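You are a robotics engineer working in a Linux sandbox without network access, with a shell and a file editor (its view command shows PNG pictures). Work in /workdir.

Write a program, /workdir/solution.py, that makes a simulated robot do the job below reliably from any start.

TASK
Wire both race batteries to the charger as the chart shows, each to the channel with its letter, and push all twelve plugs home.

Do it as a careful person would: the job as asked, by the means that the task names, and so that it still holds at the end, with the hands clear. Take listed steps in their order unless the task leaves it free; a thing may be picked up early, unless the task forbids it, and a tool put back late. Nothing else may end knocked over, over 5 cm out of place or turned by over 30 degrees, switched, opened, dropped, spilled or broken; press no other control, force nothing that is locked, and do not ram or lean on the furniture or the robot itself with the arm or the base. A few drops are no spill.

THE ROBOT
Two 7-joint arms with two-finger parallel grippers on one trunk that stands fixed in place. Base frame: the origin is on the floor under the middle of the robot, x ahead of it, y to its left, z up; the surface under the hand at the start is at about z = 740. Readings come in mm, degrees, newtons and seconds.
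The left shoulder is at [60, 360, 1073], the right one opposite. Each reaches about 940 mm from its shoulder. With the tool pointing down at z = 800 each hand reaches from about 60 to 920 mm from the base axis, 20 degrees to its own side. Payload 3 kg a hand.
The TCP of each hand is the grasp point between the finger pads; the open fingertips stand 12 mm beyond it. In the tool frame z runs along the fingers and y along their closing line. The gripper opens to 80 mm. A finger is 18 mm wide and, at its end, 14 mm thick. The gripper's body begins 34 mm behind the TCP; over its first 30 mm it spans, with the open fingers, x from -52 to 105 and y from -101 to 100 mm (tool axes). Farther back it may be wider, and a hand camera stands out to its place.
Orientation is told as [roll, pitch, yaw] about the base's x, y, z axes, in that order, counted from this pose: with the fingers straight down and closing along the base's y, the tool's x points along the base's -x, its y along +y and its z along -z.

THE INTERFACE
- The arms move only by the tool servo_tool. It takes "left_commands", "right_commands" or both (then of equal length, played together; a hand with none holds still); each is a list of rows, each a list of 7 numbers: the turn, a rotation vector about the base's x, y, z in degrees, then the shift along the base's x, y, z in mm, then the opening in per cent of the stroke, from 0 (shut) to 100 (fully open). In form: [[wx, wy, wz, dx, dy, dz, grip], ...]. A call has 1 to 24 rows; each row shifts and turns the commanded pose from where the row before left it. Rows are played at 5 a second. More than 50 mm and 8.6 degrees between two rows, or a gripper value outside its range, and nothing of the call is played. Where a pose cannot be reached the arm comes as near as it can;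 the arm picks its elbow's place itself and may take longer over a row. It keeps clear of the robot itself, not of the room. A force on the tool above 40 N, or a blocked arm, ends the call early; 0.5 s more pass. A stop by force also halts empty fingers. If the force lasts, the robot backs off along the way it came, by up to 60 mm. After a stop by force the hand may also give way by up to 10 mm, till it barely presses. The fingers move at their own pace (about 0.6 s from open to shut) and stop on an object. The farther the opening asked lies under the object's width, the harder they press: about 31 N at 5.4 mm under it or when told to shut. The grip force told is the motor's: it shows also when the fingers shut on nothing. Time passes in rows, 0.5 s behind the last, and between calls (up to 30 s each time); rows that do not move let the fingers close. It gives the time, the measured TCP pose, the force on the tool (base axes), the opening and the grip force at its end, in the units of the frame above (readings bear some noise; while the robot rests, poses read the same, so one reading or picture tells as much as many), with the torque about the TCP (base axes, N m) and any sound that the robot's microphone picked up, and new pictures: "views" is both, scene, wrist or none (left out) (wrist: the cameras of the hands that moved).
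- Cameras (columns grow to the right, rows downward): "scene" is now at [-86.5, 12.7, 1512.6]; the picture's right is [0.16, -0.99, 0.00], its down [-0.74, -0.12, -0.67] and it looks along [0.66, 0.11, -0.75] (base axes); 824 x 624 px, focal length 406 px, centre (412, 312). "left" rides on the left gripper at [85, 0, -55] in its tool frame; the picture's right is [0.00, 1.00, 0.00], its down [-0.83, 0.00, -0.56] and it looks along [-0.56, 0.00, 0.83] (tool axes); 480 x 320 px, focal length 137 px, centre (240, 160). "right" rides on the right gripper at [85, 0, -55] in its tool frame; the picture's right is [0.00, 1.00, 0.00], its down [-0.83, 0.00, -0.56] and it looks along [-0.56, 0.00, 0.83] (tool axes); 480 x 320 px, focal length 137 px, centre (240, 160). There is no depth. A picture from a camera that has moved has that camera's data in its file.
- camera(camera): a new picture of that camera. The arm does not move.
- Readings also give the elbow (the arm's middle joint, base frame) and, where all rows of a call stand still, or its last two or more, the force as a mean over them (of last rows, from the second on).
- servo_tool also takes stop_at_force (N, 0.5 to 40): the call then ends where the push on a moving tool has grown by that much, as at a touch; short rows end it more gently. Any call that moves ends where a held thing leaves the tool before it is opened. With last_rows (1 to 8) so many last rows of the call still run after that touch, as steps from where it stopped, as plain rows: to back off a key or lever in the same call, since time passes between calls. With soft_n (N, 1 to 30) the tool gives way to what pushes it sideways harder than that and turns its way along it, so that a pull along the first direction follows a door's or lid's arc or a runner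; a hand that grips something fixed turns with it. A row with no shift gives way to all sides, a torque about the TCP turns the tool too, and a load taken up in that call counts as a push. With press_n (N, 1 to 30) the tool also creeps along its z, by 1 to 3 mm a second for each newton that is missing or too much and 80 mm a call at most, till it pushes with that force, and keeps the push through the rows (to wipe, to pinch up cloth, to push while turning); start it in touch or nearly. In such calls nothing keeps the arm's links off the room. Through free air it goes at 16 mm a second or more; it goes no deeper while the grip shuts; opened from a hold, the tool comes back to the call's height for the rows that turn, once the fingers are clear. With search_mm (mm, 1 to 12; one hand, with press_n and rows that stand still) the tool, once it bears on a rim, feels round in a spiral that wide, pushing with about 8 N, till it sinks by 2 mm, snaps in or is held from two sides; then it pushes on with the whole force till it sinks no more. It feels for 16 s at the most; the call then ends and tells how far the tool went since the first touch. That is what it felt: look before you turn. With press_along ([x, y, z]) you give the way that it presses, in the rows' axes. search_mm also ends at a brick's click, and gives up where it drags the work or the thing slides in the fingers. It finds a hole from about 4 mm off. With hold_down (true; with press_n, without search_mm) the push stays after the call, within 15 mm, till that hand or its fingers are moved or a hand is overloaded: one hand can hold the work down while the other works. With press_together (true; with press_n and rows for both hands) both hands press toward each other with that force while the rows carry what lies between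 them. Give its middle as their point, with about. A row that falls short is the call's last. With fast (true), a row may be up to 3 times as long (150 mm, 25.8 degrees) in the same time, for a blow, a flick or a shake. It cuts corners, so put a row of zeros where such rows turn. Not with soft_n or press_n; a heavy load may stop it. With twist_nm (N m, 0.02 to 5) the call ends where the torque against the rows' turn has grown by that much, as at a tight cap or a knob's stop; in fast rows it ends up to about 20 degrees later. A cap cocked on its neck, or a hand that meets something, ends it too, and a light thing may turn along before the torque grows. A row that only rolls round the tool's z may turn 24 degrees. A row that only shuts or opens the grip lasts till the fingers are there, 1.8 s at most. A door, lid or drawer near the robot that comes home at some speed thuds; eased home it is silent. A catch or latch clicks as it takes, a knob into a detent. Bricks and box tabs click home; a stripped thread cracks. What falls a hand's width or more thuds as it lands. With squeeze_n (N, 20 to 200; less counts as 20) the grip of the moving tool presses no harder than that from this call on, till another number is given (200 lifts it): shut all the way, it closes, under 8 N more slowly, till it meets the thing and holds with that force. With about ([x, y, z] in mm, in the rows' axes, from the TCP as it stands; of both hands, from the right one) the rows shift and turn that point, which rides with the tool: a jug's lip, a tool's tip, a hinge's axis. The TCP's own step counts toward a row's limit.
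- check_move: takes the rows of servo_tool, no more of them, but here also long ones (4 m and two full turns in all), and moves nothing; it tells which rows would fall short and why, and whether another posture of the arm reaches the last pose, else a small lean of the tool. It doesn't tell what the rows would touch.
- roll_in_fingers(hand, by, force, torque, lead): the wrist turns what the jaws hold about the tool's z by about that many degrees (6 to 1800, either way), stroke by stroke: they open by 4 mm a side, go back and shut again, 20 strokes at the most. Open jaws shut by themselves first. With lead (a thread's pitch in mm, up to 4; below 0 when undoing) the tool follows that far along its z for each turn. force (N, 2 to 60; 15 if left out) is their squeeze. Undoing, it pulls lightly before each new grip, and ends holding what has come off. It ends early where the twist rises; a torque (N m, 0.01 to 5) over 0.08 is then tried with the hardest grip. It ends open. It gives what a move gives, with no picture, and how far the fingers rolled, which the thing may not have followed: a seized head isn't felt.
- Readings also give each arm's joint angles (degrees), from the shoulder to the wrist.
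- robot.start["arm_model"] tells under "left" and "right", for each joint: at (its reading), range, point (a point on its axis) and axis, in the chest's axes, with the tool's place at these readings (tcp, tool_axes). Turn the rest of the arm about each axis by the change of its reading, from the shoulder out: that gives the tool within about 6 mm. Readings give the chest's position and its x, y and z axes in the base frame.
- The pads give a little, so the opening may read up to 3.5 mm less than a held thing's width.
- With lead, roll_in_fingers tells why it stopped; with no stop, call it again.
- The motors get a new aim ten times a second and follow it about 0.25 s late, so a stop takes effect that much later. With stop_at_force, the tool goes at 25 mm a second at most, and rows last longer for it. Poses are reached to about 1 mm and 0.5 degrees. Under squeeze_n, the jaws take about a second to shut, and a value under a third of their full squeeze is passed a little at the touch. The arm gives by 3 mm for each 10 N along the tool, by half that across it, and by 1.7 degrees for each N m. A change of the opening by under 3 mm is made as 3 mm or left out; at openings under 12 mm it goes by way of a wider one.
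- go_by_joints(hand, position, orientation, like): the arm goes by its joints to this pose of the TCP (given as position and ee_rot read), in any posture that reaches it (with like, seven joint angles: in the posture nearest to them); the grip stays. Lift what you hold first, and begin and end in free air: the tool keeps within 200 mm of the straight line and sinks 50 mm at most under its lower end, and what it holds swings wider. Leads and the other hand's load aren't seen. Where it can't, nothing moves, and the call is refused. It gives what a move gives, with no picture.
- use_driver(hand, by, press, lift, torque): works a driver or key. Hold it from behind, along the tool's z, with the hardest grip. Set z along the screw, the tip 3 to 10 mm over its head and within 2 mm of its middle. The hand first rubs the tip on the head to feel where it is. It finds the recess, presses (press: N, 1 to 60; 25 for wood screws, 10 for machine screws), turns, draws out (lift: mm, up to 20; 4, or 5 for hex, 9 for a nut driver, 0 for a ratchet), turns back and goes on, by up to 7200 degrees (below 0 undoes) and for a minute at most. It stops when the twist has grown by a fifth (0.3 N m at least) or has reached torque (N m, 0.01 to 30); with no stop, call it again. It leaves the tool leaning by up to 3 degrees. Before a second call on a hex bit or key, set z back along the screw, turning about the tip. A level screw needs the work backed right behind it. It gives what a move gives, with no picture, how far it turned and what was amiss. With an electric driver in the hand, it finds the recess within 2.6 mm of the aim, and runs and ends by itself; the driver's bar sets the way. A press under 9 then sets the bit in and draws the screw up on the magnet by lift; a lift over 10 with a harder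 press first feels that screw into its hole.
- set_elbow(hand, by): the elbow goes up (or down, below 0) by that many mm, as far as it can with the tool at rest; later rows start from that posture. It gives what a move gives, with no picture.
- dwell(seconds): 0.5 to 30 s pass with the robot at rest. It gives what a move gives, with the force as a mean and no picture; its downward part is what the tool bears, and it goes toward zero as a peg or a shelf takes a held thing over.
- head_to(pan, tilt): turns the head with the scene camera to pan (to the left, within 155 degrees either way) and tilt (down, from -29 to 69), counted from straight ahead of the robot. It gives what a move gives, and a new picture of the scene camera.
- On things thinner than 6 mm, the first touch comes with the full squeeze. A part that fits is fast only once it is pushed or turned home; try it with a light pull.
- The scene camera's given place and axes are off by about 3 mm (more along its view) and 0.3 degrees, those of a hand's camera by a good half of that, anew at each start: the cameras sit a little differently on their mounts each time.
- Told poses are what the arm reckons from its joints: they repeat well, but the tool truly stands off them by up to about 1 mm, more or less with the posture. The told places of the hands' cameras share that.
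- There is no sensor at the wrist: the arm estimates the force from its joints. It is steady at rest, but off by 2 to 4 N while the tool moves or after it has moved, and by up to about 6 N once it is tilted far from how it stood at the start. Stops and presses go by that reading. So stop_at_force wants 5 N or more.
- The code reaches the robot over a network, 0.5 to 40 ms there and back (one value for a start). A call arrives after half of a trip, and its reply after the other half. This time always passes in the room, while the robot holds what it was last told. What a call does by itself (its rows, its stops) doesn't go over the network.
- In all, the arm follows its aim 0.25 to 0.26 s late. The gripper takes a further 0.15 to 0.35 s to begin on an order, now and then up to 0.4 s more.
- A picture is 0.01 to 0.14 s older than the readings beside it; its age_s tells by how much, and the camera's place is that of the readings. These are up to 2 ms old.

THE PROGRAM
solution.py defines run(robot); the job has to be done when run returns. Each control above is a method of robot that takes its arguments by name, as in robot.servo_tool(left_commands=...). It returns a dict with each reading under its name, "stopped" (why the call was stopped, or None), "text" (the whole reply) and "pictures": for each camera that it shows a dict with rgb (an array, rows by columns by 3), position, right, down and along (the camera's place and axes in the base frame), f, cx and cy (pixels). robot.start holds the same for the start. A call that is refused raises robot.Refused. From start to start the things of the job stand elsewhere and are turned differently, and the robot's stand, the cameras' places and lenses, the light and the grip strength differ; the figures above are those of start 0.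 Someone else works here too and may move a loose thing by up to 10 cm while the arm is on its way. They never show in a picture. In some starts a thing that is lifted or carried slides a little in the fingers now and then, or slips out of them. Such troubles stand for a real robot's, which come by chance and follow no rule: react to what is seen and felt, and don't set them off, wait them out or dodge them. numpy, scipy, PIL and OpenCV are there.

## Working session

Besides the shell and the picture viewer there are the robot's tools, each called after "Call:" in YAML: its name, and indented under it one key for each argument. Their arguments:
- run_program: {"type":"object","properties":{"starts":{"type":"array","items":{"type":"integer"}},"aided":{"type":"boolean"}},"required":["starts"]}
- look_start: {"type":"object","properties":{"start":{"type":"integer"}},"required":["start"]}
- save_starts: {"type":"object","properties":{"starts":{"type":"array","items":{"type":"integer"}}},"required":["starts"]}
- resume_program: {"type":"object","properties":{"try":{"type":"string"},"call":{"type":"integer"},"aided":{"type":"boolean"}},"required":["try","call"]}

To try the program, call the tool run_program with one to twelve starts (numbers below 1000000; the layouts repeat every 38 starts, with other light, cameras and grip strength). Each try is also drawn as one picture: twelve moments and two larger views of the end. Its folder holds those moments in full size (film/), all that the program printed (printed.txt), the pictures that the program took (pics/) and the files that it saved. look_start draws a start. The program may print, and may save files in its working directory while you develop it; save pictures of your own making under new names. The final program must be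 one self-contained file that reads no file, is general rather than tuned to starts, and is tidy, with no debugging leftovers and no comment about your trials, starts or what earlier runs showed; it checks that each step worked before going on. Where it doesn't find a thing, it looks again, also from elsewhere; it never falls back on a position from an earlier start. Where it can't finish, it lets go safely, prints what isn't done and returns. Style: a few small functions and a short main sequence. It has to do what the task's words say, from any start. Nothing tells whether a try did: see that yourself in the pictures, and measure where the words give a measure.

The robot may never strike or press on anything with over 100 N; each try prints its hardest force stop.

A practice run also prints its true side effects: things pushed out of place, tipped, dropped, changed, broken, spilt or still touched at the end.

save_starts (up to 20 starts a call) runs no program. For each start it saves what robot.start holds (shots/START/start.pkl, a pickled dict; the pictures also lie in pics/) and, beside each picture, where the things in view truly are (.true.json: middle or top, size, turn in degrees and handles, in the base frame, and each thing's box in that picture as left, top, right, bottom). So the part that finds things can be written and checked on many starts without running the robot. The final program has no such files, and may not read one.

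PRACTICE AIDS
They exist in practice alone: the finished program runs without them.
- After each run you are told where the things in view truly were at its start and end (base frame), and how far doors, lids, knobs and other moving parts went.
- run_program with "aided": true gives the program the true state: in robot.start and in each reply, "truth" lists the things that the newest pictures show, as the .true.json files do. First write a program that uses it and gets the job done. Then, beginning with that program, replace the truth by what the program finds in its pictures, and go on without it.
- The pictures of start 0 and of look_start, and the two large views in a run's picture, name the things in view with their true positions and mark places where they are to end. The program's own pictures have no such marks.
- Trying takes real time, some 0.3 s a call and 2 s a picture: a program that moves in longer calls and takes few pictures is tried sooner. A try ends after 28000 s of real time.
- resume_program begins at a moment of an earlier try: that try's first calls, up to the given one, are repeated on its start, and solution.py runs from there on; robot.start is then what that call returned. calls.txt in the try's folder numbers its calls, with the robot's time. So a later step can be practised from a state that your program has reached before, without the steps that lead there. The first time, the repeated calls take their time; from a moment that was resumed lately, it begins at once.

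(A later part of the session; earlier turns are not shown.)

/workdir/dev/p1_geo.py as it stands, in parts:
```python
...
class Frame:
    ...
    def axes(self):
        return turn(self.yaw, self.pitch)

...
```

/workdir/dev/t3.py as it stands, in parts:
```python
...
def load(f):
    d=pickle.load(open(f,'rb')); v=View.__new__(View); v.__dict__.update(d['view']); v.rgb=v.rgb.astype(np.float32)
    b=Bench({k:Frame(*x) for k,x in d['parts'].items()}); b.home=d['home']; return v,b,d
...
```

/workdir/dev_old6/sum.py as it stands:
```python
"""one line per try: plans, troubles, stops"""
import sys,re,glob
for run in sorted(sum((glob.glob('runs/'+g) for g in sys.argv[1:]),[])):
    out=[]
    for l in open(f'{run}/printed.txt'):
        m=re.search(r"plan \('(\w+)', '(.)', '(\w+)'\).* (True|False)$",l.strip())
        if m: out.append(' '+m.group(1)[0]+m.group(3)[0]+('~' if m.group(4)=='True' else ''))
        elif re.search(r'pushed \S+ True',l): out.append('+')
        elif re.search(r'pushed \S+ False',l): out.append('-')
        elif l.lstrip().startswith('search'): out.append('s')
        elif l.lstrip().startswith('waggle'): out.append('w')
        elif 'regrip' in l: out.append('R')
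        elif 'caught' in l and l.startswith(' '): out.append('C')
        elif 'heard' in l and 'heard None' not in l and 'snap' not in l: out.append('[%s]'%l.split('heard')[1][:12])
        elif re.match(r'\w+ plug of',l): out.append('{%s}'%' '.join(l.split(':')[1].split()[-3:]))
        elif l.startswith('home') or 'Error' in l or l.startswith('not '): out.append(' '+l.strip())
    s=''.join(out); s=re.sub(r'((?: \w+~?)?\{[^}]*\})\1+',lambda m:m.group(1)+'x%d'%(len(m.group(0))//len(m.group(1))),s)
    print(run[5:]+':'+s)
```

```bash
cd /workdir; python3 dev/sum.py '037_*'; ls runs | tail -14; cat dev/log.sh; dev/log.sh 037_start23 170 'step' | head -90
```

```text
037_start22: cb.+ Ab.R+ cw.+ Aw~ Aw.........-{not click home} Aw~ Aw.........-{not click home} Aw~ Aw.........-{not click home} Aw~ cr.+ Ar.+ cr.+ Br~ Br.+ cw.+ Bw~ Bw.+ cb.+ Bb~ Bb.+{at the socket}x7 not home: white plug of battery A
037_start23: cb.+{at the socket}x7 cw.+{at the socket}x7 cr.+{at the socket}x7 cr.+{at the socket}x7 cw.+{at the socket}x7 cb.+ Bb.+{at the socket}x35 not home: red plug of battery A; black plug of battery A; white plug of battery A; red plug of battery B; white plug of battery B
037_start24: cb.+ Ab.+ cw..+{at the socket}x7 cr.+ Ar.+ cr.+{at the socket}x7 cw.+{at the socket}x7 cb.+{at the socket}x35 not home: white plug of battery A; red plug of battery B; black plug of battery B; white plug of battery B
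037_start25: cb.+{at the socket}x7 cw.+{at the socket}x7 cr.+{at the socket}x7 cr.+ Br~ Br.R+ cw.+ Bw~ Bw...+ cb.+ Bb~ Bb.+{at the socket}x21 not home: red plug of battery A; black plug of battery A; white plug of battery A
037_start26: cb.+ Ab..+ cw...+{at the socket}x7 cr.+ Ar.+ cr.+{at the socket}x7 cw.+{at the socket}x7 cb.+ Bb.........-{not click home} Bb{down on something} Bb~ Bb...R+{at the socket}x21 not home: white plug of battery A; red plug of battery B; white plug of battery B
037_start27: cb.+ Ab~ Ab.R+ cw...+ Aw~ Aw.+ cr.+ Ar.+ cr.+ Br~ Br~ Br.....+ cw.+ Bw~ Bw.+ cb.+ Bb~ Bb.+ all twelve plugs are home
037_start28: cb.+ Ab~ Ab.R+ cw.+{at the socket}x3 Aw~{at the socket}x2 Aw.........-{not click home} cr.+ Ar.R-{it is home} Ar~{it was seen}x6[ thud  [519.] cr.+ Br~ Br.+ cw.+ Bw~ Bw.........-{not click home} Bw.........-{not click home} Bw{on its way} Bw~ Bw.........-{not click home} Bw{on its way} cb.+ Bb.R+ Aw~{at the socket}x3 Aw.RF40RR-{it is home}{cannot be gripped}{at the socket} Ar.+{at the socket}x7 not home: white plug of battery A; white plug of battery B
037_start29: cb.+{at the socket}x7 cw...+{at the socket}x7 cr.+{at the socket} Ar.+ cr.+ Br~ Br.+ cw.+ Bw~ Bw..+ cb.+ Bb~ Bb..+{at the socket}x14 not home: black plug of battery A; white plug of battery A
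037_start30: cb.+{at the socket}x7 cw..+{at the socket}x7 cr.+{at the socket}x7 cr.+ Br~ Br.+ cw.+{at the socket}x7 cb.+ Bb.+{at the socket}x28 not home: red plug of battery A; black plug of battery A; white plug of battery A; white plug of battery B
037_start31: cb.+{at the socket}x7 cw.+{at the socket}x7 cr.+{at the socket}x7 cr.+ Br~ Br.+ cw.+ Bw~ Bw.+ cb.+ Bb~ Bb.+{at the socket}x21 not home: red plug of battery A; black plug of battery A; white plug of battery A
037_start32: cb.+ Ab~ Ab.R+ cw.+ Aw~ Aw.+ cr.+ Ar.R+ cr.+{at the socket}x7 cw.+{at the socket}x7 cb.+{at the socket}x28 not home: red plug of battery B; black plug of battery B; white plug of battery B
037_start33: cb.+{at the socket}x7 cw.+{at the socket}x7 cr.+ Ar.R+ cr.+ Br~ Br.+ cw.+ Bw.+ cb.+ Bb~ Bb.+{at the socket}x2 Ab~{at the socket}x2 Ab~ Ab~{at the socket}x7 not home: black plug of battery A; white plug of battery A
036_start17
036_start21
037_start22
037_start23
037_start24
037_start25
037_start26
037_start27
037_start28
037_start29
037_start30
037_start31
037_start32
037_start33
#!/bin/bash
# compact log of a run: dev/log.sh NAME [width] [extra pattern to drop]
sed -e 's/np.float64//g; s/, 0.0, 0, 0.0)/)/g; s/False/F/g; s/True/T/g; s/array(//g; s/  */ /g; s/heard None //; s/row [0-9]* (\(left\|right\) hand): //; s/it sank and bears again.*; th[e]* /sank /; s/\.\([] ]\)/\1/g; s/\[ /[/g; s/ p-\?0 / /g; s/truth-want //' runs/$1/printed.txt | grep -v '^ *$' | grep -v '^ see#[0-9]* [0-9.]* *$' | grep -v "^ step\|^options\|^survey\|^ hold\|sank${3:+\|$3}" | uniq | cut -c1-${2:-170}
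 see#1 57.2 r 0.82 (-113 216 6) h-91 e(1 1 1) | r 0.88 (-71 215 5) h-91 e(1 1 1) | b 0.75 (125 215 5) h-90 e(1 0 1) | b 0.75 (83 215 5) h-90 e(1 -0 1) | w 1.08 (27 218 6)
plan ('charger', 'A', 'black') (0, F) [18 60 40] [-1 0 0] F
 see#2 62.1 b 0.81 (83 215 4) h-90 p1 e(1 -0 -0)
 gripped 68.0 11.1 [0.1 0 1.1]
 held: [-0 0 -1] tilt 91 yaw -91.0
 peck 91.2 (0, 0) touch 8.1 easy 9.5 depth 12.9 force 7
 pushed 91.2 T [-1.1 -0 -0.6] 11.1
follow 105.7 10 [0.1 -0.2 0 ] 0.1
 see#5 110.3 r 0.81 (-113 216 6) h-90 e(1 1 1) | r 0.86 (-71 216 5) h-91 e(1 1 1) | b 0.57 (39 154 5) h1 e(1 -1 -0) | w 1.08 (27 219 6) h-90 e(1 1 1) | w 1.07 (-15 219 6)
 unreachable left hand would fall short: row 2, 3, 4, 5 (row 2: the arm is stretched; short by 12.0 mm and 16.0 degrees; an
 unreachable left hand would fall short: row 2, 3, 4 (row 2: the arm is stretched; short by 14.0 mm and 17.0 degrees; anoth
 unreachable left hand would fall short: row 3, 4 (row 3: the arm is stretched; short by 40.0 mm and 55.0 degrees; another 
 unreachable left hand would fall short: row 2, 3, 4 (row 2: the arm is stretched; short by 3.0 mm and 5.0 degrees; another
 unreachable left hand would fall short: row 2, 3, 4, 5, 6 (row 2: the arm is stretched; short by 10.0 mm and 15.0 degrees;
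 unreachable left hand would fall short: row 2, 3, 4, 6 (row 2: the arm is stretched; short by 7.0 mm and 12.0 degrees; no 
 unreachable left hand would fall short: row 2, 3, 4, 5, 6 (row 2: the arm is stretched; short by 11.0 mm and 17.0 degrees;
 unreachable left hand would fall short: row 2, 3, 4 (row 2: the arm is stretched; short by 4.0 mm and 7.0 degrees; another
 unreachable left hand would fall short: row 2, 3, 4, 5, 6 (row 2: the arm is stretched; short by 11.0 mm and 16.0 degrees;
 unreachable left hand would fall short: row 2, 3, 4 (row 2: the arm is stretched; short by 9.0 mm and 14.0 degrees; anothe
 unreachable left hand would fall short: row 2, 3, 4, 5, 6 (row 2: the arm is stretched; short by 11.0 mm and 18.0 degrees;
 unreachable left hand would fall short: row 2, 3 (row 2: the arm is stretched; short by 6.0 mm and 9.0 degrees; another po
 unreachable left hand would fall short: row 2, 3, 4 (row 2: the arm is stretched; short by 12.0 mm and 21.0 degrees; anoth
 unreachable left hand would fall short: row 2, 3, 4 (row 2: the arm is stretched; short by 10.0 mm and 18.0 degrees; anoth
 unreachable left hand would fall short: row 2, 3, 4, 5, 6 (row 2: the arm is stretched; short by 13.0 mm and 23.0 degrees;
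 unreachable left hand would fall short: row 2, 3 (row 2: the arm is stretched; short by 7.0 mm and 10.0 degrees; another p
black plug of battery A: the hand has no room at the socket
follow 119.0 10 [-0.1 0.2 0 ] 0.1
 see#7 123.6 r 0.81 (-113 216 5) h-91 e(1 1 1) | r 0.88 (-71 216 6) h-91 e(1 1 1) | b 0.58 (39 155 5) h2 e(1 -0 -0) | w 1.06 (26 219 6) h-90 e(0 1 1) | w 1.04 (-16 219 5)
 unreachable left hand would fall short: row 2, 3, 4, 5 (row 2: the arm is stretched; short by 12.0 mm and 15.0 degrees; an
 unreachable left hand would fall short: row 2, 3, 4 (row 2: the arm is stretched; short by 13.0 mm and 17.0 degrees; anoth
 unreachable left hand would fall short: row 3, 4 (row 3: the arm is stretched; short by 40.0 mm and 55.0 degrees; another 
 unreachable left hand would fall short: row 2, 3, 4 (row 2: the arm is stretched; short by 2.0 mm and 3.0 degrees; another
 unreachable left hand would fall short: row 2, 3, 4, 5, 6 (row 2: the arm is stretched; short by 10.0 mm and 15.0 degrees;
 unreachable left hand would fall short: row 2, 3, 4, 6 (row 2: the arm is stretched; short by 7.0 mm and 11.0 degrees; no 
 unreachable left hand would fall short: row 2, 3, 4, 5, 6 (row 2: the arm is stretched; short by 10.0 mm and 17.0 degrees;
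 unreachable left hand would fall short: row 2, 3, 4 (row 2: the arm is stretched; short by 5.0 mm and 7.0 degrees; another
 unreachable left hand would fall short: row 2, 3, 4, 5, 6 (row 2: the arm is stretched; short by 10.0 mm and 16.0 degrees;
 unreachable left hand would fall short: row 2, 3, 4 (row 2: the arm is stretched; short by 9.0 mm and 13.0 degrees; anothe
 unreachable left hand would fall short: row 2, 3, 4, 5, 6 (row 2: the arm is stretched; short by 13.0 mm and 19.0 degrees;
 unreachable left hand would fall short: row 2, 3, 4 (row 2: the arm is stretched; short by 5.0 mm and 8.0 degrees; another
 unreachable left hand would fall short: row 2, 3, 4 (row 2: the arm is stretched; short by 12.0 mm and 19.0 degrees; anoth
 unreachable left hand would fall short: row 2, 3, 4 (row 2: the arm is stretched; short by 10.0 mm and 18.0 degrees; anoth
 unreachable left hand would fall short: row 2, 3, 4, 5, 6 (row 2: the arm is stretched; short by 14.0 mm and 23.0 degrees;
 unreachable left hand would fall short: row 2, 3 (row 2: the arm is stretched; short by 6.0 mm and 10.0 degrees; another p
black plug of battery A: the hand has no room at the socket
follow 132.1 10 [0 0.1 0 ] 0.0
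 see#9 136.7 r 0.81 (-113 216 6) h-91 e(1 1 1) | r 0.82 (-71 216 5) h-91 e(1 1 1) | b 0.58 (39 154 5) h1 e(1 -1 -0) | w 1.05 (27 219 6) h-90 e(0 1 1) | w 1.03 (-16 219 6)
 unreachable left hand would fall short: row 2, 3, 4, 5 (row 2: the arm is stretched; short by 13.0 mm and 16.0 degrees; an
 unreachable left hand would fall short: row 2, 3, 4 (row 2: the arm is stretched; short by 14.0 mm and 18.0 degrees; anoth
 unreachable left hand would fall short: row 3, 4 (row 3: the arm is stretched; short by 40.0 mm and 55.0 degrees; another 
 unreachable left hand would fall short: row 2, 3, 4 (row 2: the arm is stretched; short by 4.0 mm and 5.0 degrees; another
 unreachable left hand would fall short: row 2, 3, 4, 5, 6 (row 2: the arm is stretched; short by 10.0 mm and 15.0 degrees;
 unreachable left hand would fall short: row 2, 3, 4, 6 (row 2: the arm is stretched; short by 7.0 mm and 12.0 degrees; no 
 unreachable left hand would fall short: row 2, 3, 4, 5, 6 (row 2: the arm is stretched; short by 11.0 mm and 17.0 degrees;
 unreachable left hand would fall short: row 2, 3, 4 (row 2: the arm is stretched; short by 4.0 mm and 7.0 degrees; another
 unreachable left hand would fall short: row 2, 3, 4, 5, 6 (row 2: the arm is stretched; short by 11.0 mm and 17.0 degrees;
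 unreachable left hand would fall short: row 2, 3, 4 (row 2: the arm is stretched; short by 8.0 mm and 13.0 degrees; anothe
 unreachable left hand would fall short: row 2, 3, 4, 5, 6 (row 2: the arm is stretched; short by 13.0 mm and 20.0 degrees;
 unreachable left hand would fall short: row 2, 3, 4 (row 2: the arm is stretched; short by 6.0 mm and 10.0 degrees; anothe
 unreachable left hand would fall short: row 2, 3, 4 (row 2: the arm is stretched; short by 12.0 mm and 20.0 degrees; anoth
 unreachable left hand would fall short: row 2, 3, 4 (row 2: the arm is stretched; short by 11.0 mm and 17.0 degrees; anoth
 unreachable left hand would fall short: row 2, 3, 4, 5, 6 (row 2: the arm is stretched; short by 13.0 mm and 23.0 degrees;
 unreachable left hand would fall short: row 2, 3 (row 2: the arm is stretched; short by 8.0 mm and 14.0 degrees; another p
black plug of battery A: the hand has no room at the socket
follow 145.7 10 [0.1 0 0 ] 0.1
 see#11 150.2 r 0.92 (-71 216 6) h-91 e(1 1 1) | r 0.81 (-113 216 5) h-91 e(1 1 1) | b 0.59 (39 154 5) h1 e(1 -1 0) | w 1.06 (26 219 6) h-91 e(0 1 1) | w 1.07 (-16 218 6)
 unreachable left hand would fall short: row 2, 3, 4, 5 (row 2: the arm is stretched; short by 12.0 mm and 16.0 degrees; an
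 unreachable left hand would fall short: row 2, 3, 4 (row 2: the arm is stretched; short by 13.0 mm and 17.0 degrees; anoth
 unreachable left hand would fall short: row 3, 4, 5 (row 3: the arm is stretched; short by 41.0 mm and 55.0 degrees; anoth
 unreachable left hand would fall short: row 2, 3, 4 (row 2: the arm is stretched; short by 3.0 mm and 5.0 degrees; another
 unreachable left hand would fall short: row 2, 3, 4, 5, 6 (row 2: the arm is stretched; short by 10.0 mm and 16.0 degrees;
 unreachable left hand would fall short: row 2, 3, 4, 6 (row 2: the arm is stretched; short by 7.0 mm and 12.0 degrees; no 
 unreachable left hand would fall short: row 2, 3, 4, 5, 6 (row 2: the arm is stretched; short by 10.0 mm and 17.0 degrees;
 unreachable left hand would fall short: row 2, 3, 4 (row 2: the arm is stretched; short by 4.0 mm and 7.0 degrees; another
 unreachable left hand would fall short: row 2, 3, 4, 5, 6 (row 2: the arm is stretched; short by 10.0 mm and 17.0 degrees;
 unreachable left hand would fall short: row 2, 3, 4 (row 2: the arm is stretched; short by 8.0 mm and 13.0 degrees; anothe
 unreachable left hand would fall short: row 2, 3, 4, 5, 6 (row 2: the arm is stretched; short by 13.0 mm and 20.0 degrees;
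 unreachable left hand would fall short: row 2, 3, 4 (row 2: the arm is stretched; short by 5.0 mm and 8.0 degrees; another
 unreachable left hand would fall short: row 2, 3, 4 (row 2: the arm is stretched; short by 12.0 mm and 20.0 degrees; anoth
 unreachable left hand would fall short: row 2, 3, 4 (row 2: the arm is stretched; short by 10.0 mm and 18.0 degrees; anoth
 unreachable left hand would fall short: row 2, 3, 4, 5, 6 (row 2: the arm is stretched; short by 13.0 mm and 23.0 degrees;
 unreachable left hand would fall short: row 2, 3 (row 2: the arm is stretched; short by 8.0 mm and 14.0 degrees; another p
black plug of battery A: the hand has no room at the socket
follow 158.9 10 [0.1 -0.1 0 ] -0.0
 see#13 163.4 r 0.82 (-113 215 6) h-91 e(1 0 1) | r 0.87 (-71 216 6) h-91 e(1 2 1) | b 0.60 (39 155 5) h2 e(1 -0 -0) | w 1.06 (26 219 6) h-90 e(0 1 1) | w 1.05 (-16 218 6
 unreachable left hand would fall short: row 2, 3, 4, 5 (row 2: the arm is stretched; short by 13.0 mm and 16.0 degrees; an
 unreachable left hand would fall short: row 2, 3, 4 (row 2: the arm is stretched; short by 14.0 mm and 18.0 degrees; anoth
 unreachable left hand would fall short: row 3, 4 (row 3: the arm is stretched; short by 40.0 mm and 55.0 degrees; another 
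 unreachable left hand would fall short: row 2, 3, 4 (row 2: the arm is stretched; short by 3.0 mm and 5.0 degrees; another
 unreachable left hand would fall short: row 2, 3, 4, 5, 6 (row 2: the arm is stretched; short by 10.0 mm and 15.0 degrees;
```

```bash
cd /workdir; cat dev/p2_view.py dev/p3_plug.py; ls dev; cat dev/dbg*.py 2>/dev/null | head -80
```

```text
# ---------------------------------------------------------------- pictures

class View:
    """A picture and its camera. A hand's picture also knows the tool's pose and the finger gap."""

    def __init__(self, picture, hand=None):
        self.rgb = np.asarray(picture["rgb"], np.float32)
        self.f, self.centre = picture["f"], np.array([picture["cx"], picture["cy"]]) - 0.5
        self.told = (np.array(picture["position"], float),
                     np.stack([picture["right"], picture["down"], picture["along"]], 1))
        self.at, self.axes = self.told
        self.signs = None
        if hand is not None:
            self.tcp, self.tool, self.gap = hand.at, hand.axes, hand.gap
            self.correct(hand.mount)

    def correct(self, mount):
        """Allow for the camera's shift and turn on its mount, both in the camera's own axes."""
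        at, axes = self.told
        self.at = at + axes @ mount[:3]
        self.axes = axes @ Rotation.from_rotvec(mount[3:], degrees=True).as_matrix()

    def pixel(self, points):
        local = (points - self.at) @ self.axes
        return self.centre + self.f * local[..., :2] / np.maximum(local[..., 2:], 5.0)

    def sample(self, image, points):
        """The image's values where a grid of points appears; zero outside the picture."""
        pixel = np.clip(self.pixel(points), -9, 9999).astype(np.float32)
        return cv2.remap(image, pixel[..., 0], pixel[..., 1], cv2.INTER_LINEAR)

    def cover(self, *shapes):
        """The pixels that these convex shapes hide."""
        mask = np.zeros(self.rgb.shape[:2], np.uint8)
        for points in shapes:
            cv2.fillConvexPoly(mask, cv2.convexHull(np.rint(self.pixel(points)).astype(np.int32)), 1)
        return mask > 0

    def own_hand(self, margin=2.0):
        side = self.gap / 2
        finger = np.vstack([corners((-9 - margin, side - 1, -8), (9 + margin, side + 14 + margin, 12 + margin)),
                            corners((-11, side + 3, -36), (11, side + 28, -30))])
        shapes = (finger, finger * [1, -1, 1], corners((-25, -104, -50), (23, 104, -34)))
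        return self.cover(*[self.tcp + shape @ self.tool.T for shape in shapes])


def plane(frame, xs, ys):
    """A grid of points in a frame's x-y plane; rows run along x."""
    x, y = np.meshgrid(xs, ys, indexing="ij")
    return frame.outward(np.stack([x, y, 0 * x], -1))


def spot_batteries(view, mat):
    """Rough frames of both batteries from a wide view: the nearest blue and green bars."""
    grid = plane(Frame(UP * (mat + SOCKET_HEIGHT["A"])), np.arange(300, 1000, 3), np.arange(-700, 700, 3))
    r, g, b = np.moveaxis(np.log(view.sample(view.rgb, grid) + 8), -1, 0)
    found = {}
    for letter, mask in (("A", (b - r > 0.55) & (b - g > 0.2)), ("B", (g - r > 0.5) & (g - b > 0.3))):
        labels, count = ndimage.label(ndimage.binary_closing(mask, iterations=2))
        blobs = [grid[labels == k] for k in range(1, count + 1)]
        bars = [blob.mean(0) for blob in blobs if 250 < len(blob) < 1400 and np.ptp(blob[:, 1]) > 100]
        if not bars:
            return None
        found[letter] = min(bars, key=lambda point: point[0])
    across = found["A"] - found["B"]
    if not 130 < np.linalg.norm(across) < 260:
        return None
    yaw = (np.degrees(np.arctan2(across[1], across[0])) % 180.0) - 90.0
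    return {letter: Frame(Frame(point, yaw).outward([10, -16, 0]), yaw) for letter, point in found.items()}


PAINT = {"red": (160, 35, 30), "black": (20, 20, 22), "white": (178, 180, 177),
         "A": (33, 80, 142), "B": (32, 110, 52), "charger": (36, 41, 48)}


def socket_pattern(part, colour, step):
    """How a socket looks from straight in front; columns run along the slot."""
    line = (np.arange(4 * int(19 / step)) + 0.5) * step / 4
    along, across = np.meshgrid(line - line.mean(), line - line.mean())
    radius = np.hypot(along, across)
    image = np.full(radius.shape + (3,), PAINT[part], np.float32)
    image[radius < 8.0] = PAINT["white"]
    if colour == "white":
        image[(abs(along) < 5.2) & (abs(across) < 3.0)] = PAINT["black"]
    else:
        image[(radius < 7.6) & (radius > 3.1)] = PAINT[colour]
        image[radius < 2.5] = PAINT["black"]
    return cv2.GaussianBlur(cv2.resize(image, None, fx=0.25, fy=0.25, interpolation=cv2.INTER_AREA), (0, 0), 0.6 / step)


def socket_match(view, socket, part, colour, reach, step=0.5):
    """How well a socket's pattern fits at each point of its face within reach, and those points."""
    pattern = socket_pattern(part, colour, step)
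    line = np.arange(len(pattern) + 2 * int(reach / step)) * step
    along, across = np.meshgrid(line - line.mean(), line - line.mean())
    grid = socket.outward(np.stack([0 * along, along, across], -1))
    match = cv2.matchTemplate(view.sample(view.rgb, grid), pattern, cv2.TM_CCOEFF_NORMED)
    return match, ndimage.uniform_filter(grid, (2, 2, 1))[len(pattern) // 2:, len(pattern) // 2:]


def sight_socket(view, socket, part, colour, reach):
    """The pixel of a socket's middle, or None where it is not plainly seen."""
    sight = socket.at - view.at
    if sight @ socket.axes[:, 0] < 0.33 * np.linalg.norm(sight) or np.linalg.norm(sight) > 270:
        return None
    match, grid = socket_match(view, socket, part, colour, reach)
    row, column = np.unravel_index(match.argmax(), match.shape)
    if match.max() < 0.72 or min(row, column) == 0 or max(row, column) == len(match) - 1:
        return None
    point = grid[row, column].copy()
    for (before, best, after), way in ((match[row - 1:row + 2, column], grid[1, 0] - grid[0, 0]),
                                       (match[row, column - 1:column + 2], grid[0, 1] - grid[0, 0])):
        point += way * 0.5 * (before - after) / min(before - 2 * best + after, -1e-6)
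    return view.pixel(point)


def marks(bench, part):
    """The empty sockets of a part that stand out from their ground."""
    return [key for key in bench.sockets(part) if key not in bench.home and (part, key[2]) != ("charger", "black")]


def search_part(bench, part, view, reach):
    """Move a part's frame to where its red and white sockets fit best, within reach of where it was."""
    start = bench.parts[part]
    redness = np.log(view.rgb[..., 0] + 8) - np.log(view.rgb[..., 1] + 8)
    maps = {"red": np.clip(redness / 0.6, 0, 1), "black": np.clip(1 - view.rgb.max(-1) / 80, 0, 1),
            "white": np.clip(view.rgb.min(-1) / 110, 0, 1)}
    ring = [(np.cos(a), np.sin(a)) for a in np.arange(8) * np.pi / 4]
    line = np.arange(-reach, reach + 1, 1.5)
    shifts = plane(Frame(np.zeros(3)), line, line)
    best = (-np.inf, start)
    for yaw in start.yaw + np.arange(-6, 7, 2.0):
        bench.parts[part] = Frame(start.at, yaw)
        score = 0
        for key in marks(bench, part):
            socket = bench.socket(*key)
            for (radius, weight), (c, s) in itertools.product(((6.0, 1.0), (10.5, -1.0)), ring):
                score = score + weight * view.sample(maps[key[2]], socket.outward([0, radius * c, radius * s]) + shifts)
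        if np.max(score) > best[0]:
            best = (np.max(score), Frame(start.at + shifts.reshape(-1, 3)[np.argmax(score)], yaw))
    bench.parts[part] = best[1]


def fit_parts(bench, groups, views, mount=None, reach=6.0):
    """Move each group of parts as one piece to fit its sockets in these views.

    Given a mount, fit it and the mat's height too. Returns how many sightings of each group agree with the fit.
    """
    sightings = [(view, key, sight_socket(view, bench.socket(*key), part, key[2], reach))
                 for view in views for part in bench.parts for key in marks(bench, part)]
    sightings = [sighting for sighting in sightings if sighting[2] is not None]
    before = dict(bench.parts)
    spread = np.array([12.0, 8.0, 1.5] * len(groups) + ([] if mount is None else [2, 2, 2.5, 0.25, 0.25, 0.25, 4]))
    start = np.zeros(len(spread))
    if mount is not None:
        start[-7:-1] = mount

    def misfit(values):
        rise = 0.0 if mount is None else values[-1]
        for group, (x, y, yaw) in zip(groups, values[:3 * len(groups)].reshape(-1, 3)):
            middle = np.mean([before[part].at for part in group], axis=0)
            moved = Frame(middle + [x, y, rise], yaw)
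            bench.parts.update({part: Frame(moved.outward(before[part].at - middle), before[part].yaw + yaw) for part in group})
        if mount is not None:
            mount[:] = values[-7:-1]
            for view in views:
                view.correct(mount)
        errors = [(view.pixel(bench.socket(*key).at) - pixel) / 0.4 for view, key, pixel in sightings]
        return np.concatenate(errors + [values / spread])

    errors = misfit(least_squares(misfit, start, loss="soft_l1").x)[:2 * len(sightings)].reshape(-1, 2)
    agree = [key[0] for (_, key, _), error in zip(sightings, errors) if np.linalg.norm(error) < 4]
    DEBUG.append(("fit", [(key[0][0] + key[1] + key[2][0], (0.4 * error).round(1).tolist()) for (_, key, _), error in zip(sightings, errors)]))  #dbg
    return [sum(part in group for part in agree) for group in groups]


# ---------------------------------------------------------------- finding plugs

def on_board(view, bench, low, high):
    """The pixels whose rays meet the mat's plane between these bounds."""
    rows, columns = np.indices(view.rgb.shape[:2])
    rays = np.dstack([columns - view.centre[0], rows - view.centre[1], np.full(rows.shape, view.f)]) @ view.axes.T
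    points = bench.board.inward(view.at + rays * (view.at[2] - bench.mat) / np.maximum(-rays[..., 2:], 1e-3))
    return np.all((points[..., :2] > low) & (points[..., :2] < high), axis=-1)


def colour_signs(view, bench):
    """For each plug colour and for gold, an image from -1 (not that colour) to 1; 0 where it can't be told."""
    if view.signs is None:
        log = np.log(view.rgb + 6)
        hand = view.own_hand()
        bodies = view.cover(*[box.corners() for box in bench.bodies() + bench.seated()])
        mat = on_board(view, bench, (-140, -380), (140, 380)) & ~(hand | bodies)
        log -= np.median(log[mat if mat.sum() > 500 else ~hand], axis=0)
        soft = cv2.GaussianBlur(log, (0, 0), 1.0)
        plain = ((np.ptp(soft, axis=-1) < 0.09) & (abs(soft.mean(-1)) < 0.5) & ~(hand | bodies)).astype(np.float32)
        light = cv2.GaussianBlur(plain * log.mean(-1), (0, 0), 12) / (cv2.GaussianBlur(plain, (0, 0), 12) + 0.01)
        r, g, b = np.moveaxis(log, -1, 0) - light
        tint = soft[..., 0] - soft[..., 1]
        signs = {"red": (r - g - 0.5) / 0.3,
                 "black": np.min([(9 * np.clip(tint, -0.025, 0.08) - g - 0.58) / 0.25, (-0.1 - g) / 0.12, (0.35 - r + g) / 0.1], 0),
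                 "white": np.minimum((r - 0.6 * b - 0.09) / 0.09, (0.42 - np.maximum(r - b, r - g)) / 0.1),
                 "gold": np.minimum(r - b - 0.28, g - b - 0.17) / 0.15}
        view.signs = {name: np.where(hand | bodies, 0, np.clip(sign, -1, 1)).astype(np.float32)
                      for name, sign in signs.items()}
    return view.signs


def plug_shapes(colour):
    """The convex pieces of a plug: body, tail, a stub of cable and nose."""
    ring = np.array([(0, np.cos(a), np.sin(a)) for a in np.arange(6) * np.pi / 3])
    body = corners((-PLUG_BODY, -6, -PLUG_HALF_HEIGHT), (0, 6, PLUG_HALF_HEIGHT))
    tail = np.vstack([3.8 * ring - [PLUG_BODY, 0, 0], 2.4 * ring - [PLUG_TAIL, 0, 0]])
    cable = np.vstack([1.6 * ring - [PLUG_TAIL, 0, 0], 1.6 * ring - [PLUG_TAIL + 15, 0, 0]])
    if colour == "white":
        return body, tail, cable, corners((0, -4.6, -2.7), (NOSE[colour], 4.6, 2.7))
    return body, tail, cable, np.vstack([2 * ring, 2 * ring + [NOSE[colour] - 0.5, 0, 0]])


def coverage(outline, pixels):
    """How much of each pixel lies inside the convex hull of some image points."""
    hull = cv2.convexHull(outline.astype(np.float32))[:, 0].astype(float)
    edges = np.roll(hull, -1, 0) - hull
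    normals = edges[:, ::-1] * [-1, 1] / (np.linalg.norm(edges, axis=1, keepdims=True) + 1e-9)
    depth = (pixels @ normals.T - (hull * normals).sum(1)).min(1)
    return np.clip(0.5 + depth / 1.5, 0, 1)


def plug_scorer(view, bench, colour, near):
    """A function that tells which share of a plug's outline in this view is filled with the right colours.

    A patch of the colour that is much wider than a plug scores less.
    """
    signs, shapes = colour_signs(view, bench), plug_shapes(colour)
    region = view.cover(near.outward(corners((-56, -17, -9), (24, 17, 15))))
    pixels = np.argwhere(region)[:, ::-1].astype(float)
    own, gold = signs[colour][region], signs["gold"][region]
    full = cv2.contourArea(cv2.convexHull(view.pixel(near.outward(shapes[0])).astype(np.float32))) * 1.25 + 1
    beside = near.outward(np.linspace([(-24, y, 0) for y in (-36, -14, 14, 36)], [(0, y, 0) for y in (-36, -14, 14, 36)], 12))
    spill = np.maximum(view.sample(signs[colour], beside), 0).mean(0).reshape(2, 2).min(1).max()

    def score(plug):
        body, tail, cable, nose = (coverage(view.pixel(plug.outward(points)), pixels) for points in shapes)
        rest = np.maximum(np.maximum(body, tail), 0.7 * cable)
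        if colour == "white":
            return np.maximum(rest, nose) @ own / full - spill
        return (rest @ own + 2.5 * np.maximum(nose - rest, 0) @ gold) / full - spill
    return score


def fit_plug(views, bench, colour, guess):
    """The frame near a guess in which a plug fits these views best, and its score in each of them."""
    scorers = [plug_scorer(view, bench, colour, guess) for view in views]
    stiff = 0.002 if len(views) > 1 else 0.05

    def plug_at(v):
        return swivelled(replace(guess, at=guess.at + v[:3]), 3 * v[3], 3 * v[4])

    def cost(v):
        return stiff * (np.hypot(v[2], 0.5) + np.hypot(v[4], 0.5)) - np.mean([score(plug_at(v)) for score in scorers])

    simplex = np.vstack([np.zeros(5), 2.0 * np.eye(5)])
    best = minimize(cost, np.zeros(5), method="Nelder-Mead",
                    options={"initial_simplex": simplex, "xatol": 0.1, "fatol": 1e-3, "maxfev": 300})
    plug = plug_at(best.x)
    return plug, [score(plug) for score in scorers]


def plug_guesses(view, bench, colour, centre, reach, height):
    """Frames where a plug of this colour may lie, the likeliest first."""
    line = np.arange(-reach, reach + 1, 1.5)
    grid = plane(Frame(np.r_[centre[:2], height]), line, line)
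    signs = colour_signs(view, bench)
    own, gold = ((view.sample(signs[name], grid) + 1) * (view.sample(abs(signs[name]) + 1, grid) > 1) / 2
                 for name in (colour, "gold"))
    offsets = plane(Frame(np.zeros(3)), *[np.arange(-33, 34, 1.5)] * 2)
    yaws, scores = np.arange(0, 360, 10.0), []
    for yaw in yaws:
        x, y, _ = np.moveaxis(offsets @ turn(yaw), -1, 0)
        zones = ((abs(x) < 11) & (abs(y) < 5.5), (abs(x) < 12) & (abs(abs(y) - 13) < 2.5), (abs(x + 21) < 8) & (abs(y) < 2),
                 (abs(x + 25) < 5) & (abs(abs(y) - 6.5) < 1.5), (abs(x - 27) < 4) & (abs(y) < 4), (abs(x - 19) < 6) & (abs(y) < 2))
        body, flanks, tail, neck, ahead, pin = (zone.astype(np.float32) / zone.sum() for zone in zones)
        score = cv2.filter2D(own, -1, body - 0.5 * flanks + 0.15 * (tail - neck - ahead))
        scores.append(score if colour == "white" else score + cv2.filter2D(gold, -1, 0.25 * pin))
    best, which = np.max(scores, 0), np.argmax(scores, 0)
    x, y, _ = np.moveaxis(bench.board.inward(grid), -1, 0)
    peaks = np.argwhere((best == ndimage.maximum_filter(best, 11)) & (best > 0.5) & (x > -165) & (x < 148) & (abs(y) < 430))
    peaks = sorted(map(tuple, peaks), key=lambda peak: -best[peak])[:6]
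    return [Frame(grid[peak], yaws[which[peak]]) for peak in peaks]


def find_plugs(view, bench, colour, centre, reach):
    """The loose plugs of one colour that a view shows within reach of a point, each with its score."""
    found = []
    for middle in plug_guesses(view, bench, colour, centre, reach, bench.mat + PLUG_HALF_HEIGHT):
        shoulder = PLUG_BODY / 2 - (NOSE[colour] / 3 if colour == "white" else 0)
        guesses = [Frame(Frame(middle.at, yaw).outward([shoulder, 0, 0]), yaw) for yaw in (middle.yaw, middle.yaw + 180)]
        fits = [fit_plug([view], bench, colour, guess) for guess in guesses
                if plug_scorer(view, bench, colour, guess)(guess) > -0.1]
        if fits:
            plug, (score,) = max(fits, key=lambda fit: fit[1])
            DEBUG.append(("plug", colour, plug.outward([-9.5 if colour != "white" else -12.5, 0, 0]).round(1), round(wrap(plug.yaw)), np.round([f[1][0] for f in fits], 2).tolist()))  #dbg
            if score > 0.42 and abs(bench.board.inward(plug.at)[0]) < 162 and all(np.linalg.norm(plug.at - other.at) > 9 for _, other in found):
                found.append((score, plug))
    return found
build.py
dbg.py
e1.py
e10.py
e11.py
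e2.py
e3.py
e4.py
e5.py
e6.py
e7.py
e8.py
e9.py
errs.py
geo.py
held.py
lib0.py
log.sh
mk.py
mont.py
moved.py
off.py
opts.py
p1_geo.py
p2_view.py
p3_plug.py
p4_hand.py
p5_plan.py
p6_task.py
sum.py
t1.py
t2.py
t3.py
t4.py
t5.py
t6.py
t7.py
t_coarse.py


# ---------------------------------------------------------------- development aids
import pickle
from PIL import Image
np.set_printoptions(suppress=True, precision=1, linewidth=250)
DEBUG, OPT, COUNT, STATE = [], {}, [0], {}
def note(*a): print(*a, flush=True)
def show(view, loose, hand):
    s = 2; im = cv2.resize(view.rgb.astype('u1'), None, fx=s, fy=s, interpolation=cv2.INTER_CUBIC)
    truth = [t for t in STATE.get('truth') or [] if t['name'].endswith('plug')]
    out = []
    for colour, found in loose.items():
        for score, p in found:
            for pts in plug_shapes(colour):
                h = cv2.convexHull((((view.pixel(p.outward(pts)) + .5) * s - .5) * 16).astype(np.int32)); cv2.polylines(im, [h], True, (0, 255, 255), 1, cv2.LINE_AA, 4)
            c = p.outward([-9.5 if colour != 'white' else -12.5, 0, 0]); rel = STATE['bench'].board.inward(c)
            txt = '%s %.2f (%.0f %.0f %.0f) h%.0f p%.0f' % (colour[0], score, *rel, wrap(p.yaw), p.pitch)
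            T = [t for t in truth if colour in t['name']]
            if T:
                t = min(T, key=lambda t: np.linalg.norm(c - t['centre'])); e = c - t['centre']
                txt += ' e(%.0f %.0f %.0f)' % tuple(e)
            out.append(txt)
    COUNT[0] += 1; note('  see#%d' % COUNT[0], hand.clock, ' | '.join(out))
    Image.fromarray(im).save('see%03d.jpg' % COUNT[0], quality=85)
    v = View.__new__(View); v.__dict__.update(view.__dict__); v.rgb = view.rgb.astype('u1'); v.signs = None
    b = STATE['bench']
    pickle.dump(dict(view=v.__dict__, parts={k: (f.at, f.yaw) for k, f in b.parts.items()}, home=set(b.home), sign=hand.sign, truth=truth, all=STATE.get('truth')), open('see%03d.pkl' % COUNT[0], 'wb'))
    DEBUG.clear()
class Spy:
    def __init__(s, robot): s.r = robot; s.start = robot.start; s.Refused = robot.Refused
    def __getattr__(s, name):
        def call(**k):
            r = getattr(s.r, name)(**k)
            if name == 'camera': STATE['truth'] = r.get('truth')
            return r
        return call
def spy(hand, key, seat):
    """picture from the hand and truth of the held plug against its socket"""
    key = STATE['key'] = key or STATE['key']
    view = View(hand.robot.camera(camera=hand.side)["pictures"][hand.side], hand); show(view, {}, hand)
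    T = [t for t in STATE.get('truth') or [] if t['name'] == key[2] + ' plug']
    if T:
        want = STATE['bench'].socket(*key).outward([-9.5 if key[2] != 'white' else -12.5, 0, 0]) + hand.at - seat[:3]
        t = min(T, key=lambda t: np.linalg.norm(want - t['centre']))
        note('   held: truth-want', (t['centre'] - want).round(0), 'tilt', t.get('tilt'), 'yaw', t.get('yaw'))
_run = run
def run(robot):
    key = tuple(robot.start['left_position']) + tuple(robot.start['right_position'])
    for k, o in OPTIONS:
        if k is None or np.abs(np.subtract(k, key)).max() < 0.6: OPT.update(o)
    note('options', OPT)
    _run(Spy(robot))
    print(' ' * 1500)
def restore(robot, pkl, side):
    """hand, bench from a saved view"""
    d = pickle.load(open('/workdir/runs/' + pkl, 'rb')); robot.start = robot.dwell(seconds=0.5)
    bench = STATE['bench'] = Bench({k: Frame(*v) for k, v in d['parts'].items()}, set(d['home']))
    h = Hand(robot, side); h.aim = h.wound(h.aim); at, axes = d['view']['told']
    h.mount[:] = np.r_[(d['view']['at'] - at) @ axes, Rotation.from_matrix(axes.T @ d['view']['axes']).as_rotvec(degrees=True)]
    return h, bench
def truth(robot, side, name):
    return [(t['centre'], t['yaw'], t['tilt']) for t in robot.camera(camera=side)['truth'] if t['name'] == name]
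```

```bash
cd /workdir; ls shots | head -50 | tr '\n' ' '; python3 - <<'E'
import pickle,numpy as np,json
d=pickle.load(open('shots/0/start.pkl','rb'))
print(json.dumps(d['arm_model'],default=lambda o:np.round(o,2).tolist())[:3000])
E
ls runs/037_start23 | head -20; grep -n "check_move" runs/037_start23/calls.txt | head -5 | cut -c1-400
```

```text
0 1 10 11 12 13 14 15 16 17 18 19 2 20 21 22 23 24 25 26 27 28 29 3 30 31 32 33 34 35 36 37 4 5 6 7 8 9 {"left": {"at": [1.2, -10.63, 1.1, 138.6, 0.25, 52.02, 2.14], "range": [[-164.0, 164.0], [-99.0, 99.0], [-164.0, 164.0], [6.0, 174.0], [-164.0, 164.0], [-33.0, 179.0], [-209.0, 119.0]], "point": [[60.0, 360.0, 0.0], [60.0, 360.0, 0.0], [1.7, 361.2, 310.6], [82.8, 357.9, 325.8], [436.0, 344.5, 154.6], [436.0, 344.5, 154.6], [523.9, 341.2, 47.6]], "axis": [[0.0, 0.0, -1.0], [0.021, 0.9998, 0.0], [0.1844, -0.0039, -0.9828], [0.0398, 0.9992, 0.0035], [-0.7878, 0.0292, 0.6153], [0.0371, 0.9993, 0.0001], [-0.0001, -0.0001, 1.0]], "slides": [false, false, false, false, false, false, false], "tcp": [523.9, 341.2, -52.4], "tool_axes": [[-1.0, -0.0001, -0.0001], [-0.0001, 1.0, 0.0001], [0.0001, 0.0001, -1.0]]}, "right": {"at": [19.37, 1.93, 4.49, 121.99, -0.18, 56.15, 23.88], "range": [[-164.0, 164.0], [-99.0, 99.0], [-164.0, 164.0], [6.0, 174.0], [-164.0, 164.0], [-33.0, 179.0], [-209.0, 119.0]], "point": [[60.0, -360.0, 0.0], [60.0, -360.0, 0.0], [70.0, -356.5, 315.8], [145.4, -323.1, 313.1], [478.8, -175.2, 167.3], [478.8, -175.2, 167.3], [559.1, -139.5, 60.2]], "axis": [[0.0, 0.0, 1.0], [-0.3317, 0.9434, 0.0], [0.0317, 0.0111, 0.9994], [-0.4045, 0.9145, 0.0026], [0.7584, 0.3371, -0.5578], [-0.4062, 0.9138, 0.0], [-0.0009, -0.0004, -1.0]], "slides": [false, false, false, false, false, false, false], "tcp": [559.0, -139.6, -39.8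], "tool_axes": [[-1.0, -0.0015, 0.0009], [-0.0015, 1.0, -0.0004], [-0.0009, -0.0004, -1.0]]}}
calls.txt
film
film.png
pics
printed.txt
see001.jpg
see001.pkl
see002.jpg
see002.pkl
see003.jpg
see003.pkl
see004.jpg
see004.pkl
see005.jpg
see005.pkl
see006.jpg
see006.pkl
see007.jpg
see007.pkl
see008.jpg
41:41 59.2 s check_move
42:42 59.2 s check_move
43:43 59.2 s check_move
44:44 59.3 s check_move
89:89 112.3 s check_move
```

```bash
cd /workdir; cat dev/t6.py | head -50; cat dev/mk.py; python3 - <<'E'
import json,glob
f=sorted(glob.glob('/workdir/shots/23/pics/*scene*.true.json'))[0]
d=json.load(open(f))
d=d if isinstance(d,list) else d.get('things',d)
for t in d[:40]: print(str(t)[:200])
E
```

```text
exec(open('/workdir/dev/t2.py').read().split("def show")[0])
h.reaches=lambda *p:True; h.aim=np.zeros(6)
def show(key,x,y,yaw,clutter=[]):
    t=time.time(); cl=[plug_box(lying(*c),'red') for c in clutter]
    try: p=choose_plan(h,b,key,lying(x,y,yaw),cl,90,True)
    except Trouble as e: print(key,x,y,yaw,e,'%.2f'%(time.time()-t)); return
    print(key,x,y,yaw,'->',tuple(p.grasp.__dict__.values()),b.board.inward(p.goal[:3]).round(),p.goal[3:].round(),p.detour,'%.2f'%(time.time()-t))
P=lambda xs,s=1:[(x,216*s,-90*s) for x in xs]
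b.home|={('charger','A','black')}
for c in [(38,143,-5),(60,190,12),(100,235,26)]: show(('A','A','black'),*c,P([-114,-72,-15,27]))
b.home|={('A','A','black'),('charger','A','white')}
for c in [(6,154,34),(30,242,43)]: show(('A','A','white'),*c,P([-114,-72]))
b.home.clear(); b.home|={('charger','A','white')}
for c in [(6,154,34),(30,242,43)]: show(('A','A','white'),*c,P([-114,-72,83,125]))
b.home|={('A','A','white'),('charger','A','black')}
for c in [(33,180,13),(74,197,12),(53,186,16)]: show(('A','A','black'),*c,P([-114,-72]))
b.home|={('A','A','black'),('charger','A','red')}
for c in [(-34,186,18),(-24,184,16)]: show(('A','A','red'),*c)
b.home|={('A','A','red'),('charger','B','red')}; h.sign=-1
for c in [(16,-144,-31),(30,-242,-43)]: show(('B','B','red'),*c,P([-114,-72,83,125],-1))
b.home|={('B','B','red'),('charger','B','white')}
for c in [(36,-189,-10),(60,-207,-12)]: show(('B','B','white'),*c,P([-114,-72],-1))
b.home|={('B','B','white'),('charger','B','black')}
for c in [(13,-181,-20),(10,-195,-29)]: show(('B','B','black'),*c)
b.home.clear(); b.home|={('charger','B','red'),('B','B','red')}
show(('charger','B','white'),62,-201,96,[(77,-211,75)]); show(('charger','B','white'),77,-211,75,[(62,-201,96)])
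h.sign=1; b.home|={('charger','A','red')}; show(('A','A','red'),-28,185,14,[(-18,170,39)])
"""python3 dev/mk.py exp.py : library + an experiment's run()"""
import sys,glob
src=''.join(open(f).read() for f in sorted(glob.glob('/workdir/dev/p[1-9]_*.py')))+open('/workdir/dev/dbg.py').read()+'OPTIONS=[]\n'+open(sys.argv[1]).read()+'\n_r=run\ndef run(robot):\n    _r(robot)\n'
compile(src,'solution.py','exec'); open('/workdir/solution.py','w').write(src)
{'name': 'red lead', 'centre': [660.0, 310.0, 752.0], 'corners': [[672.0, 368.0, 751.0], [644.0, 368.0, 751.0], [638.0, 239.0, 754.0], [680.0, 239.0, 754.0]], 'top_z': 754.0, 'box': [285, 331, 338, 34
{'name': 'red plug', 'centre': [638.0, 217.0, 754.0], 'size': [12.0, 11.0, 47.0], 'yaw': 179.0, 'tilt': 90, 'foot_top_z': [749.0, 760.0], 'box': [335, 341, 353, 347]}
{'name': 'red plug', 'centre': [680.0, 216.0, 754.0], 'size': [12.0, 11.0, 47.0], 'yaw': 179.0, 'tilt': 90, 'foot_top_z': [749.0, 760.0], 'box': [338, 330, 355, 336]}
{'name': 'white lead', 'centre': [758.0, 309.0, 752.0], 'corners': [[774.0, 365.0, 751.0], [745.0, 370.0, 751.0], [736.0, 238.0, 754.0], [778.0, 238.0, 754.0]], 'top_z': 754.0, 'box': [295, 306, 345, 
{'name': 'white plug', 'centre': [736.0, 219.0, 754.0], 'size': [12.0, 11.0, 41.0], 'yaw': 179.0, 'tilt': 90, 'foot_top_z': [749.0, 760.0], 'box': [342, 315, 357, 321]}
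{'name': 'white plug', 'centre': [778.0, 218.0, 754.0], 'size': [12.0, 11.0, 41.0], 'yaw': 179.0, 'tilt': 90, 'foot_top_z': [749.0, 760.0], 'box': [345, 306, 359, 311]}
{'name': 'black lead', 'centre': [856.0, 308.0, 752.0], 'corners': [[872.0, 364.0, 751.0], [836.0, 363.0, 751.0], [834.0, 237.0, 754.0], [876.0, 237.0, 754.0]], 'top_z': 754.0, 'box': [305, 286, 351, 
{'name': 'black plug', 'centre': [834.0, 215.0, 754.0], 'size': [12.0, 11.0, 47.0], 'yaw': 179.0, 'tilt': 90, 'foot_top_z': [749.0, 760.0], 'box': [348, 293, 364, 298]}
{'name': 'black plug', 'centre': [876.0, 214.0, 754.0], 'size': [12.0, 11.0, 47.0], 'yaw': 179.0, 'tilt': 90, 'foot_top_z': [749.0, 760.0], 'box': [351, 284, 366, 289]}
{'name': 'black lead', 'centre': [654.0, -306.0, 752.0], 'corners': [[675.0, -235.0, 754.0], [633.0, -235.0, 754.0], [641.0, -364.0, 751.0], [668.0, -362.0, 751.0]], 'top_z': 754.0, 'box': [520, 340, 
{'name': 'black plug', 'centre': [634.0, -212.0, 754.0], 'size': [12.0, 11.0, 47.0], 'yaw': -1.0, 'tilt': 90, 'foot_top_z': [749.0, 760.0], 'box': [503, 349, 522, 355]}
{'name': 'black plug', 'centre': [676.0, -213.0, 754.0], 'size': [12.0, 11.0, 47.0], 'yaw': -1.0, 'tilt': 90, 'foot_top_z': [749.0, 760.0], 'box': [501, 337, 520, 343]}
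{'name': 'red lead', 'centre': [752.0, -307.0, 752.0], 'corners': [[773.0, -236.0, 754.0], [731.0, -236.0, 754.0], [737.0, -362.0, 751.0], [771.0, -361.0, 751.0]], 'top_z': 754.0, 'box': [515, 315, 56
{'name': 'red plug', 'centre': [732.0, -213.0, 754.0], 'size': [12.0, 11.0, 47.0], 'yaw': -1.0, 'tilt': 90, 'foot_top_z': [749.0, 760.0], 'box': [499, 322, 517, 328]}
{'name': 'red plug', 'centre': [774.0, -214.0, 754.0], 'size': [12.0, 11.0, 47.0], 'yaw': -1.0, 'tilt': 90, 'foot_top_z': [749.0, 760.0], 'box': [498, 312, 515, 318]}
{'name': 'white lead', 'centre': [850.0, -308.0, 752.0], 'corners': [[871.0, -237.0, 754.0], [829.0, -237.0, 754.0], [832.0, -360.0, 751.0], [864.0, -364.0, 751.0]], 'top_z': 754.0, 'box': [511, 292, 
```

```bash
cd /workdir; cat dev/t2.py | head -30; cat > dev/kin.py <<'E'
import pickle,numpy as np
from scipy.spatial.transform import Rotation as R
from scipy.optimize import least_squares
M=pickle.load(open('/workdir/shots/0/start.pkl','rb'))['arm_model']
CH=np.array([0,0,1073.1])
def fk(side,q):
    m=M[side]; Rm=np.eye(3); t=np.zeros(3)
    for a,p,d in zip(m['axis'],m['point'],np.array(q)-m['at']):
        r=R.from_rotvec(np.array(a)/np.linalg.norm(a)*np.radians(d)).as_matrix(); p=np.array(p)
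        t=t+Rm@(p-r@p); Rm=Rm@r
    return Rm@m['tcp']+t+CH, Rm@np.array(m['tool_axes']).T
def ik(side,at,axes,q0):
    lo,hi=np.array(M[side]['range']).T
    def f(q):
        p,a=fk(side,q); return np.r_[p-at,200*R.from_matrix(a@axes.T).as_rotvec(),0.002*(q-q0)]
    r=least_squares(f,np.clip(q0,lo+1.1,hi-1.1),bounds=(lo+1,hi-1),max_nfev=60); return r.x,np.linalg.norm(r.fun[:6])
E
python3 - <<'E'
import json,glob,numpy as np
for s in range(38):
    f=sorted(glob.glob('/workdir/shots/%d/pics/*scene*.true.json'%s))[0]
    d=json.load(open(f)); d=d if isinstance(d,list) else d.get('things',d)
    print(s,[(t['name'][-9:],t['centre'][:2]) for t in d if t['name'].startswith(('batt','race')) or 'pack' in t['name']][:2],end='; ')
print(set(t['name'] for t in d))
E
```

```text
exec(open('/workdir/dev/off.py').read())
for f in ('p4_hand','p5_plan'): exec(open(f'/workdir/dev/{f}.py').read())
b=Bench({'A':Frame(np.array([614.,66,774.3]),0),'B':Frame(np.array([614.,-98,774.3]),0),'charger':Frame(np.array([733.,0,781.3]),0)},set())
h=Hand.__new__(Hand); h.sign=1
def lying(x,y,yaw,c='red'):
    return Frame(Frame(b.board.outward([x,y,5.5]),yaw).outward([9.5,0,0]),yaw)
def show(key,x,y,yaw,clutter=[]):
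    t=time.time(); p=next(plans(h,b,key,lying(x,y,yaw),[plug_box(lying(*c),'red') for c in clutter],90,True),None)
    print(key,x,y,yaw,'->',p and (tuple(p.grasp.__dict__.values()),b.board.inward(p.goal[:3]).round(),p.goal[3:].round(),p.detour),'%.2f'%(time.time()-t))
if __name__=='__main__':
  L=[(-112,215,-90),(-70,215,-90),(74,215,-90),(116,215,-90)]; R=[(x,-y,90) for x,y,_ in L]
  b.home|={('charger','A','white')}
  for c in [(7,198,11),(2,187,31),(13,201,10),(-6,203,74),(45,200,25),(20,185,5)]: show(('A','A','white'),*c,L)
  b.home|={('A','A','white'),('charger','A','black')}
  for c in [(74,204,14),(109,205,8),(10,205,10),(38,143,-4)]: show(('A','A','black'),*c,L[:2])
  b.home|={('A','A','black'),('charger','A','red')}
  for c in [(-34,186,18),(-41,199,27),(-20,223,24)]: show(('A','A','red'),*c)
  b.home|={('A','A','red'),('charger','B','red')}; h.sign=-1
  for c in [(23,-193,-9),(17,-192,-10),(-7,-197,-13)]: show(('B','B','red'),*c,R)
  b.home|={('B','B','red'),('charger','B','white')}
  for c in [(60,-207,-12),(70,-191,-8),(10,-205,-10),(140,-170,0)]: show(('B','B','white'),*c,R[:2])
  b.home|={('B','B','white'),('charger','B','black')}
  for c in [(-35,-202,-26),(-31,-184,-10)]: show(('B','B','black'),*c)
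0 []; 1 []; 2 []; 3 []; 4 []; 5 []; 6 []; 7 []; 8 []; 9 []; 10 []; 11 []; 12 []; 13 []; 14 []; 15 []; 16 []; 17 []; 18 []; 19 []; 20 []; 21 []; 22 []; 23 []; 24 []; 25 []; 26 []; 27 []; 28 []; 29 []; 30 []; 31 []; 32 []; 33 []; 34 []; 35 []; 36 []; 37 []; {'white lead', 'black plug', 'red plug', 'red lead', 'black lead', 'white plug'}
```

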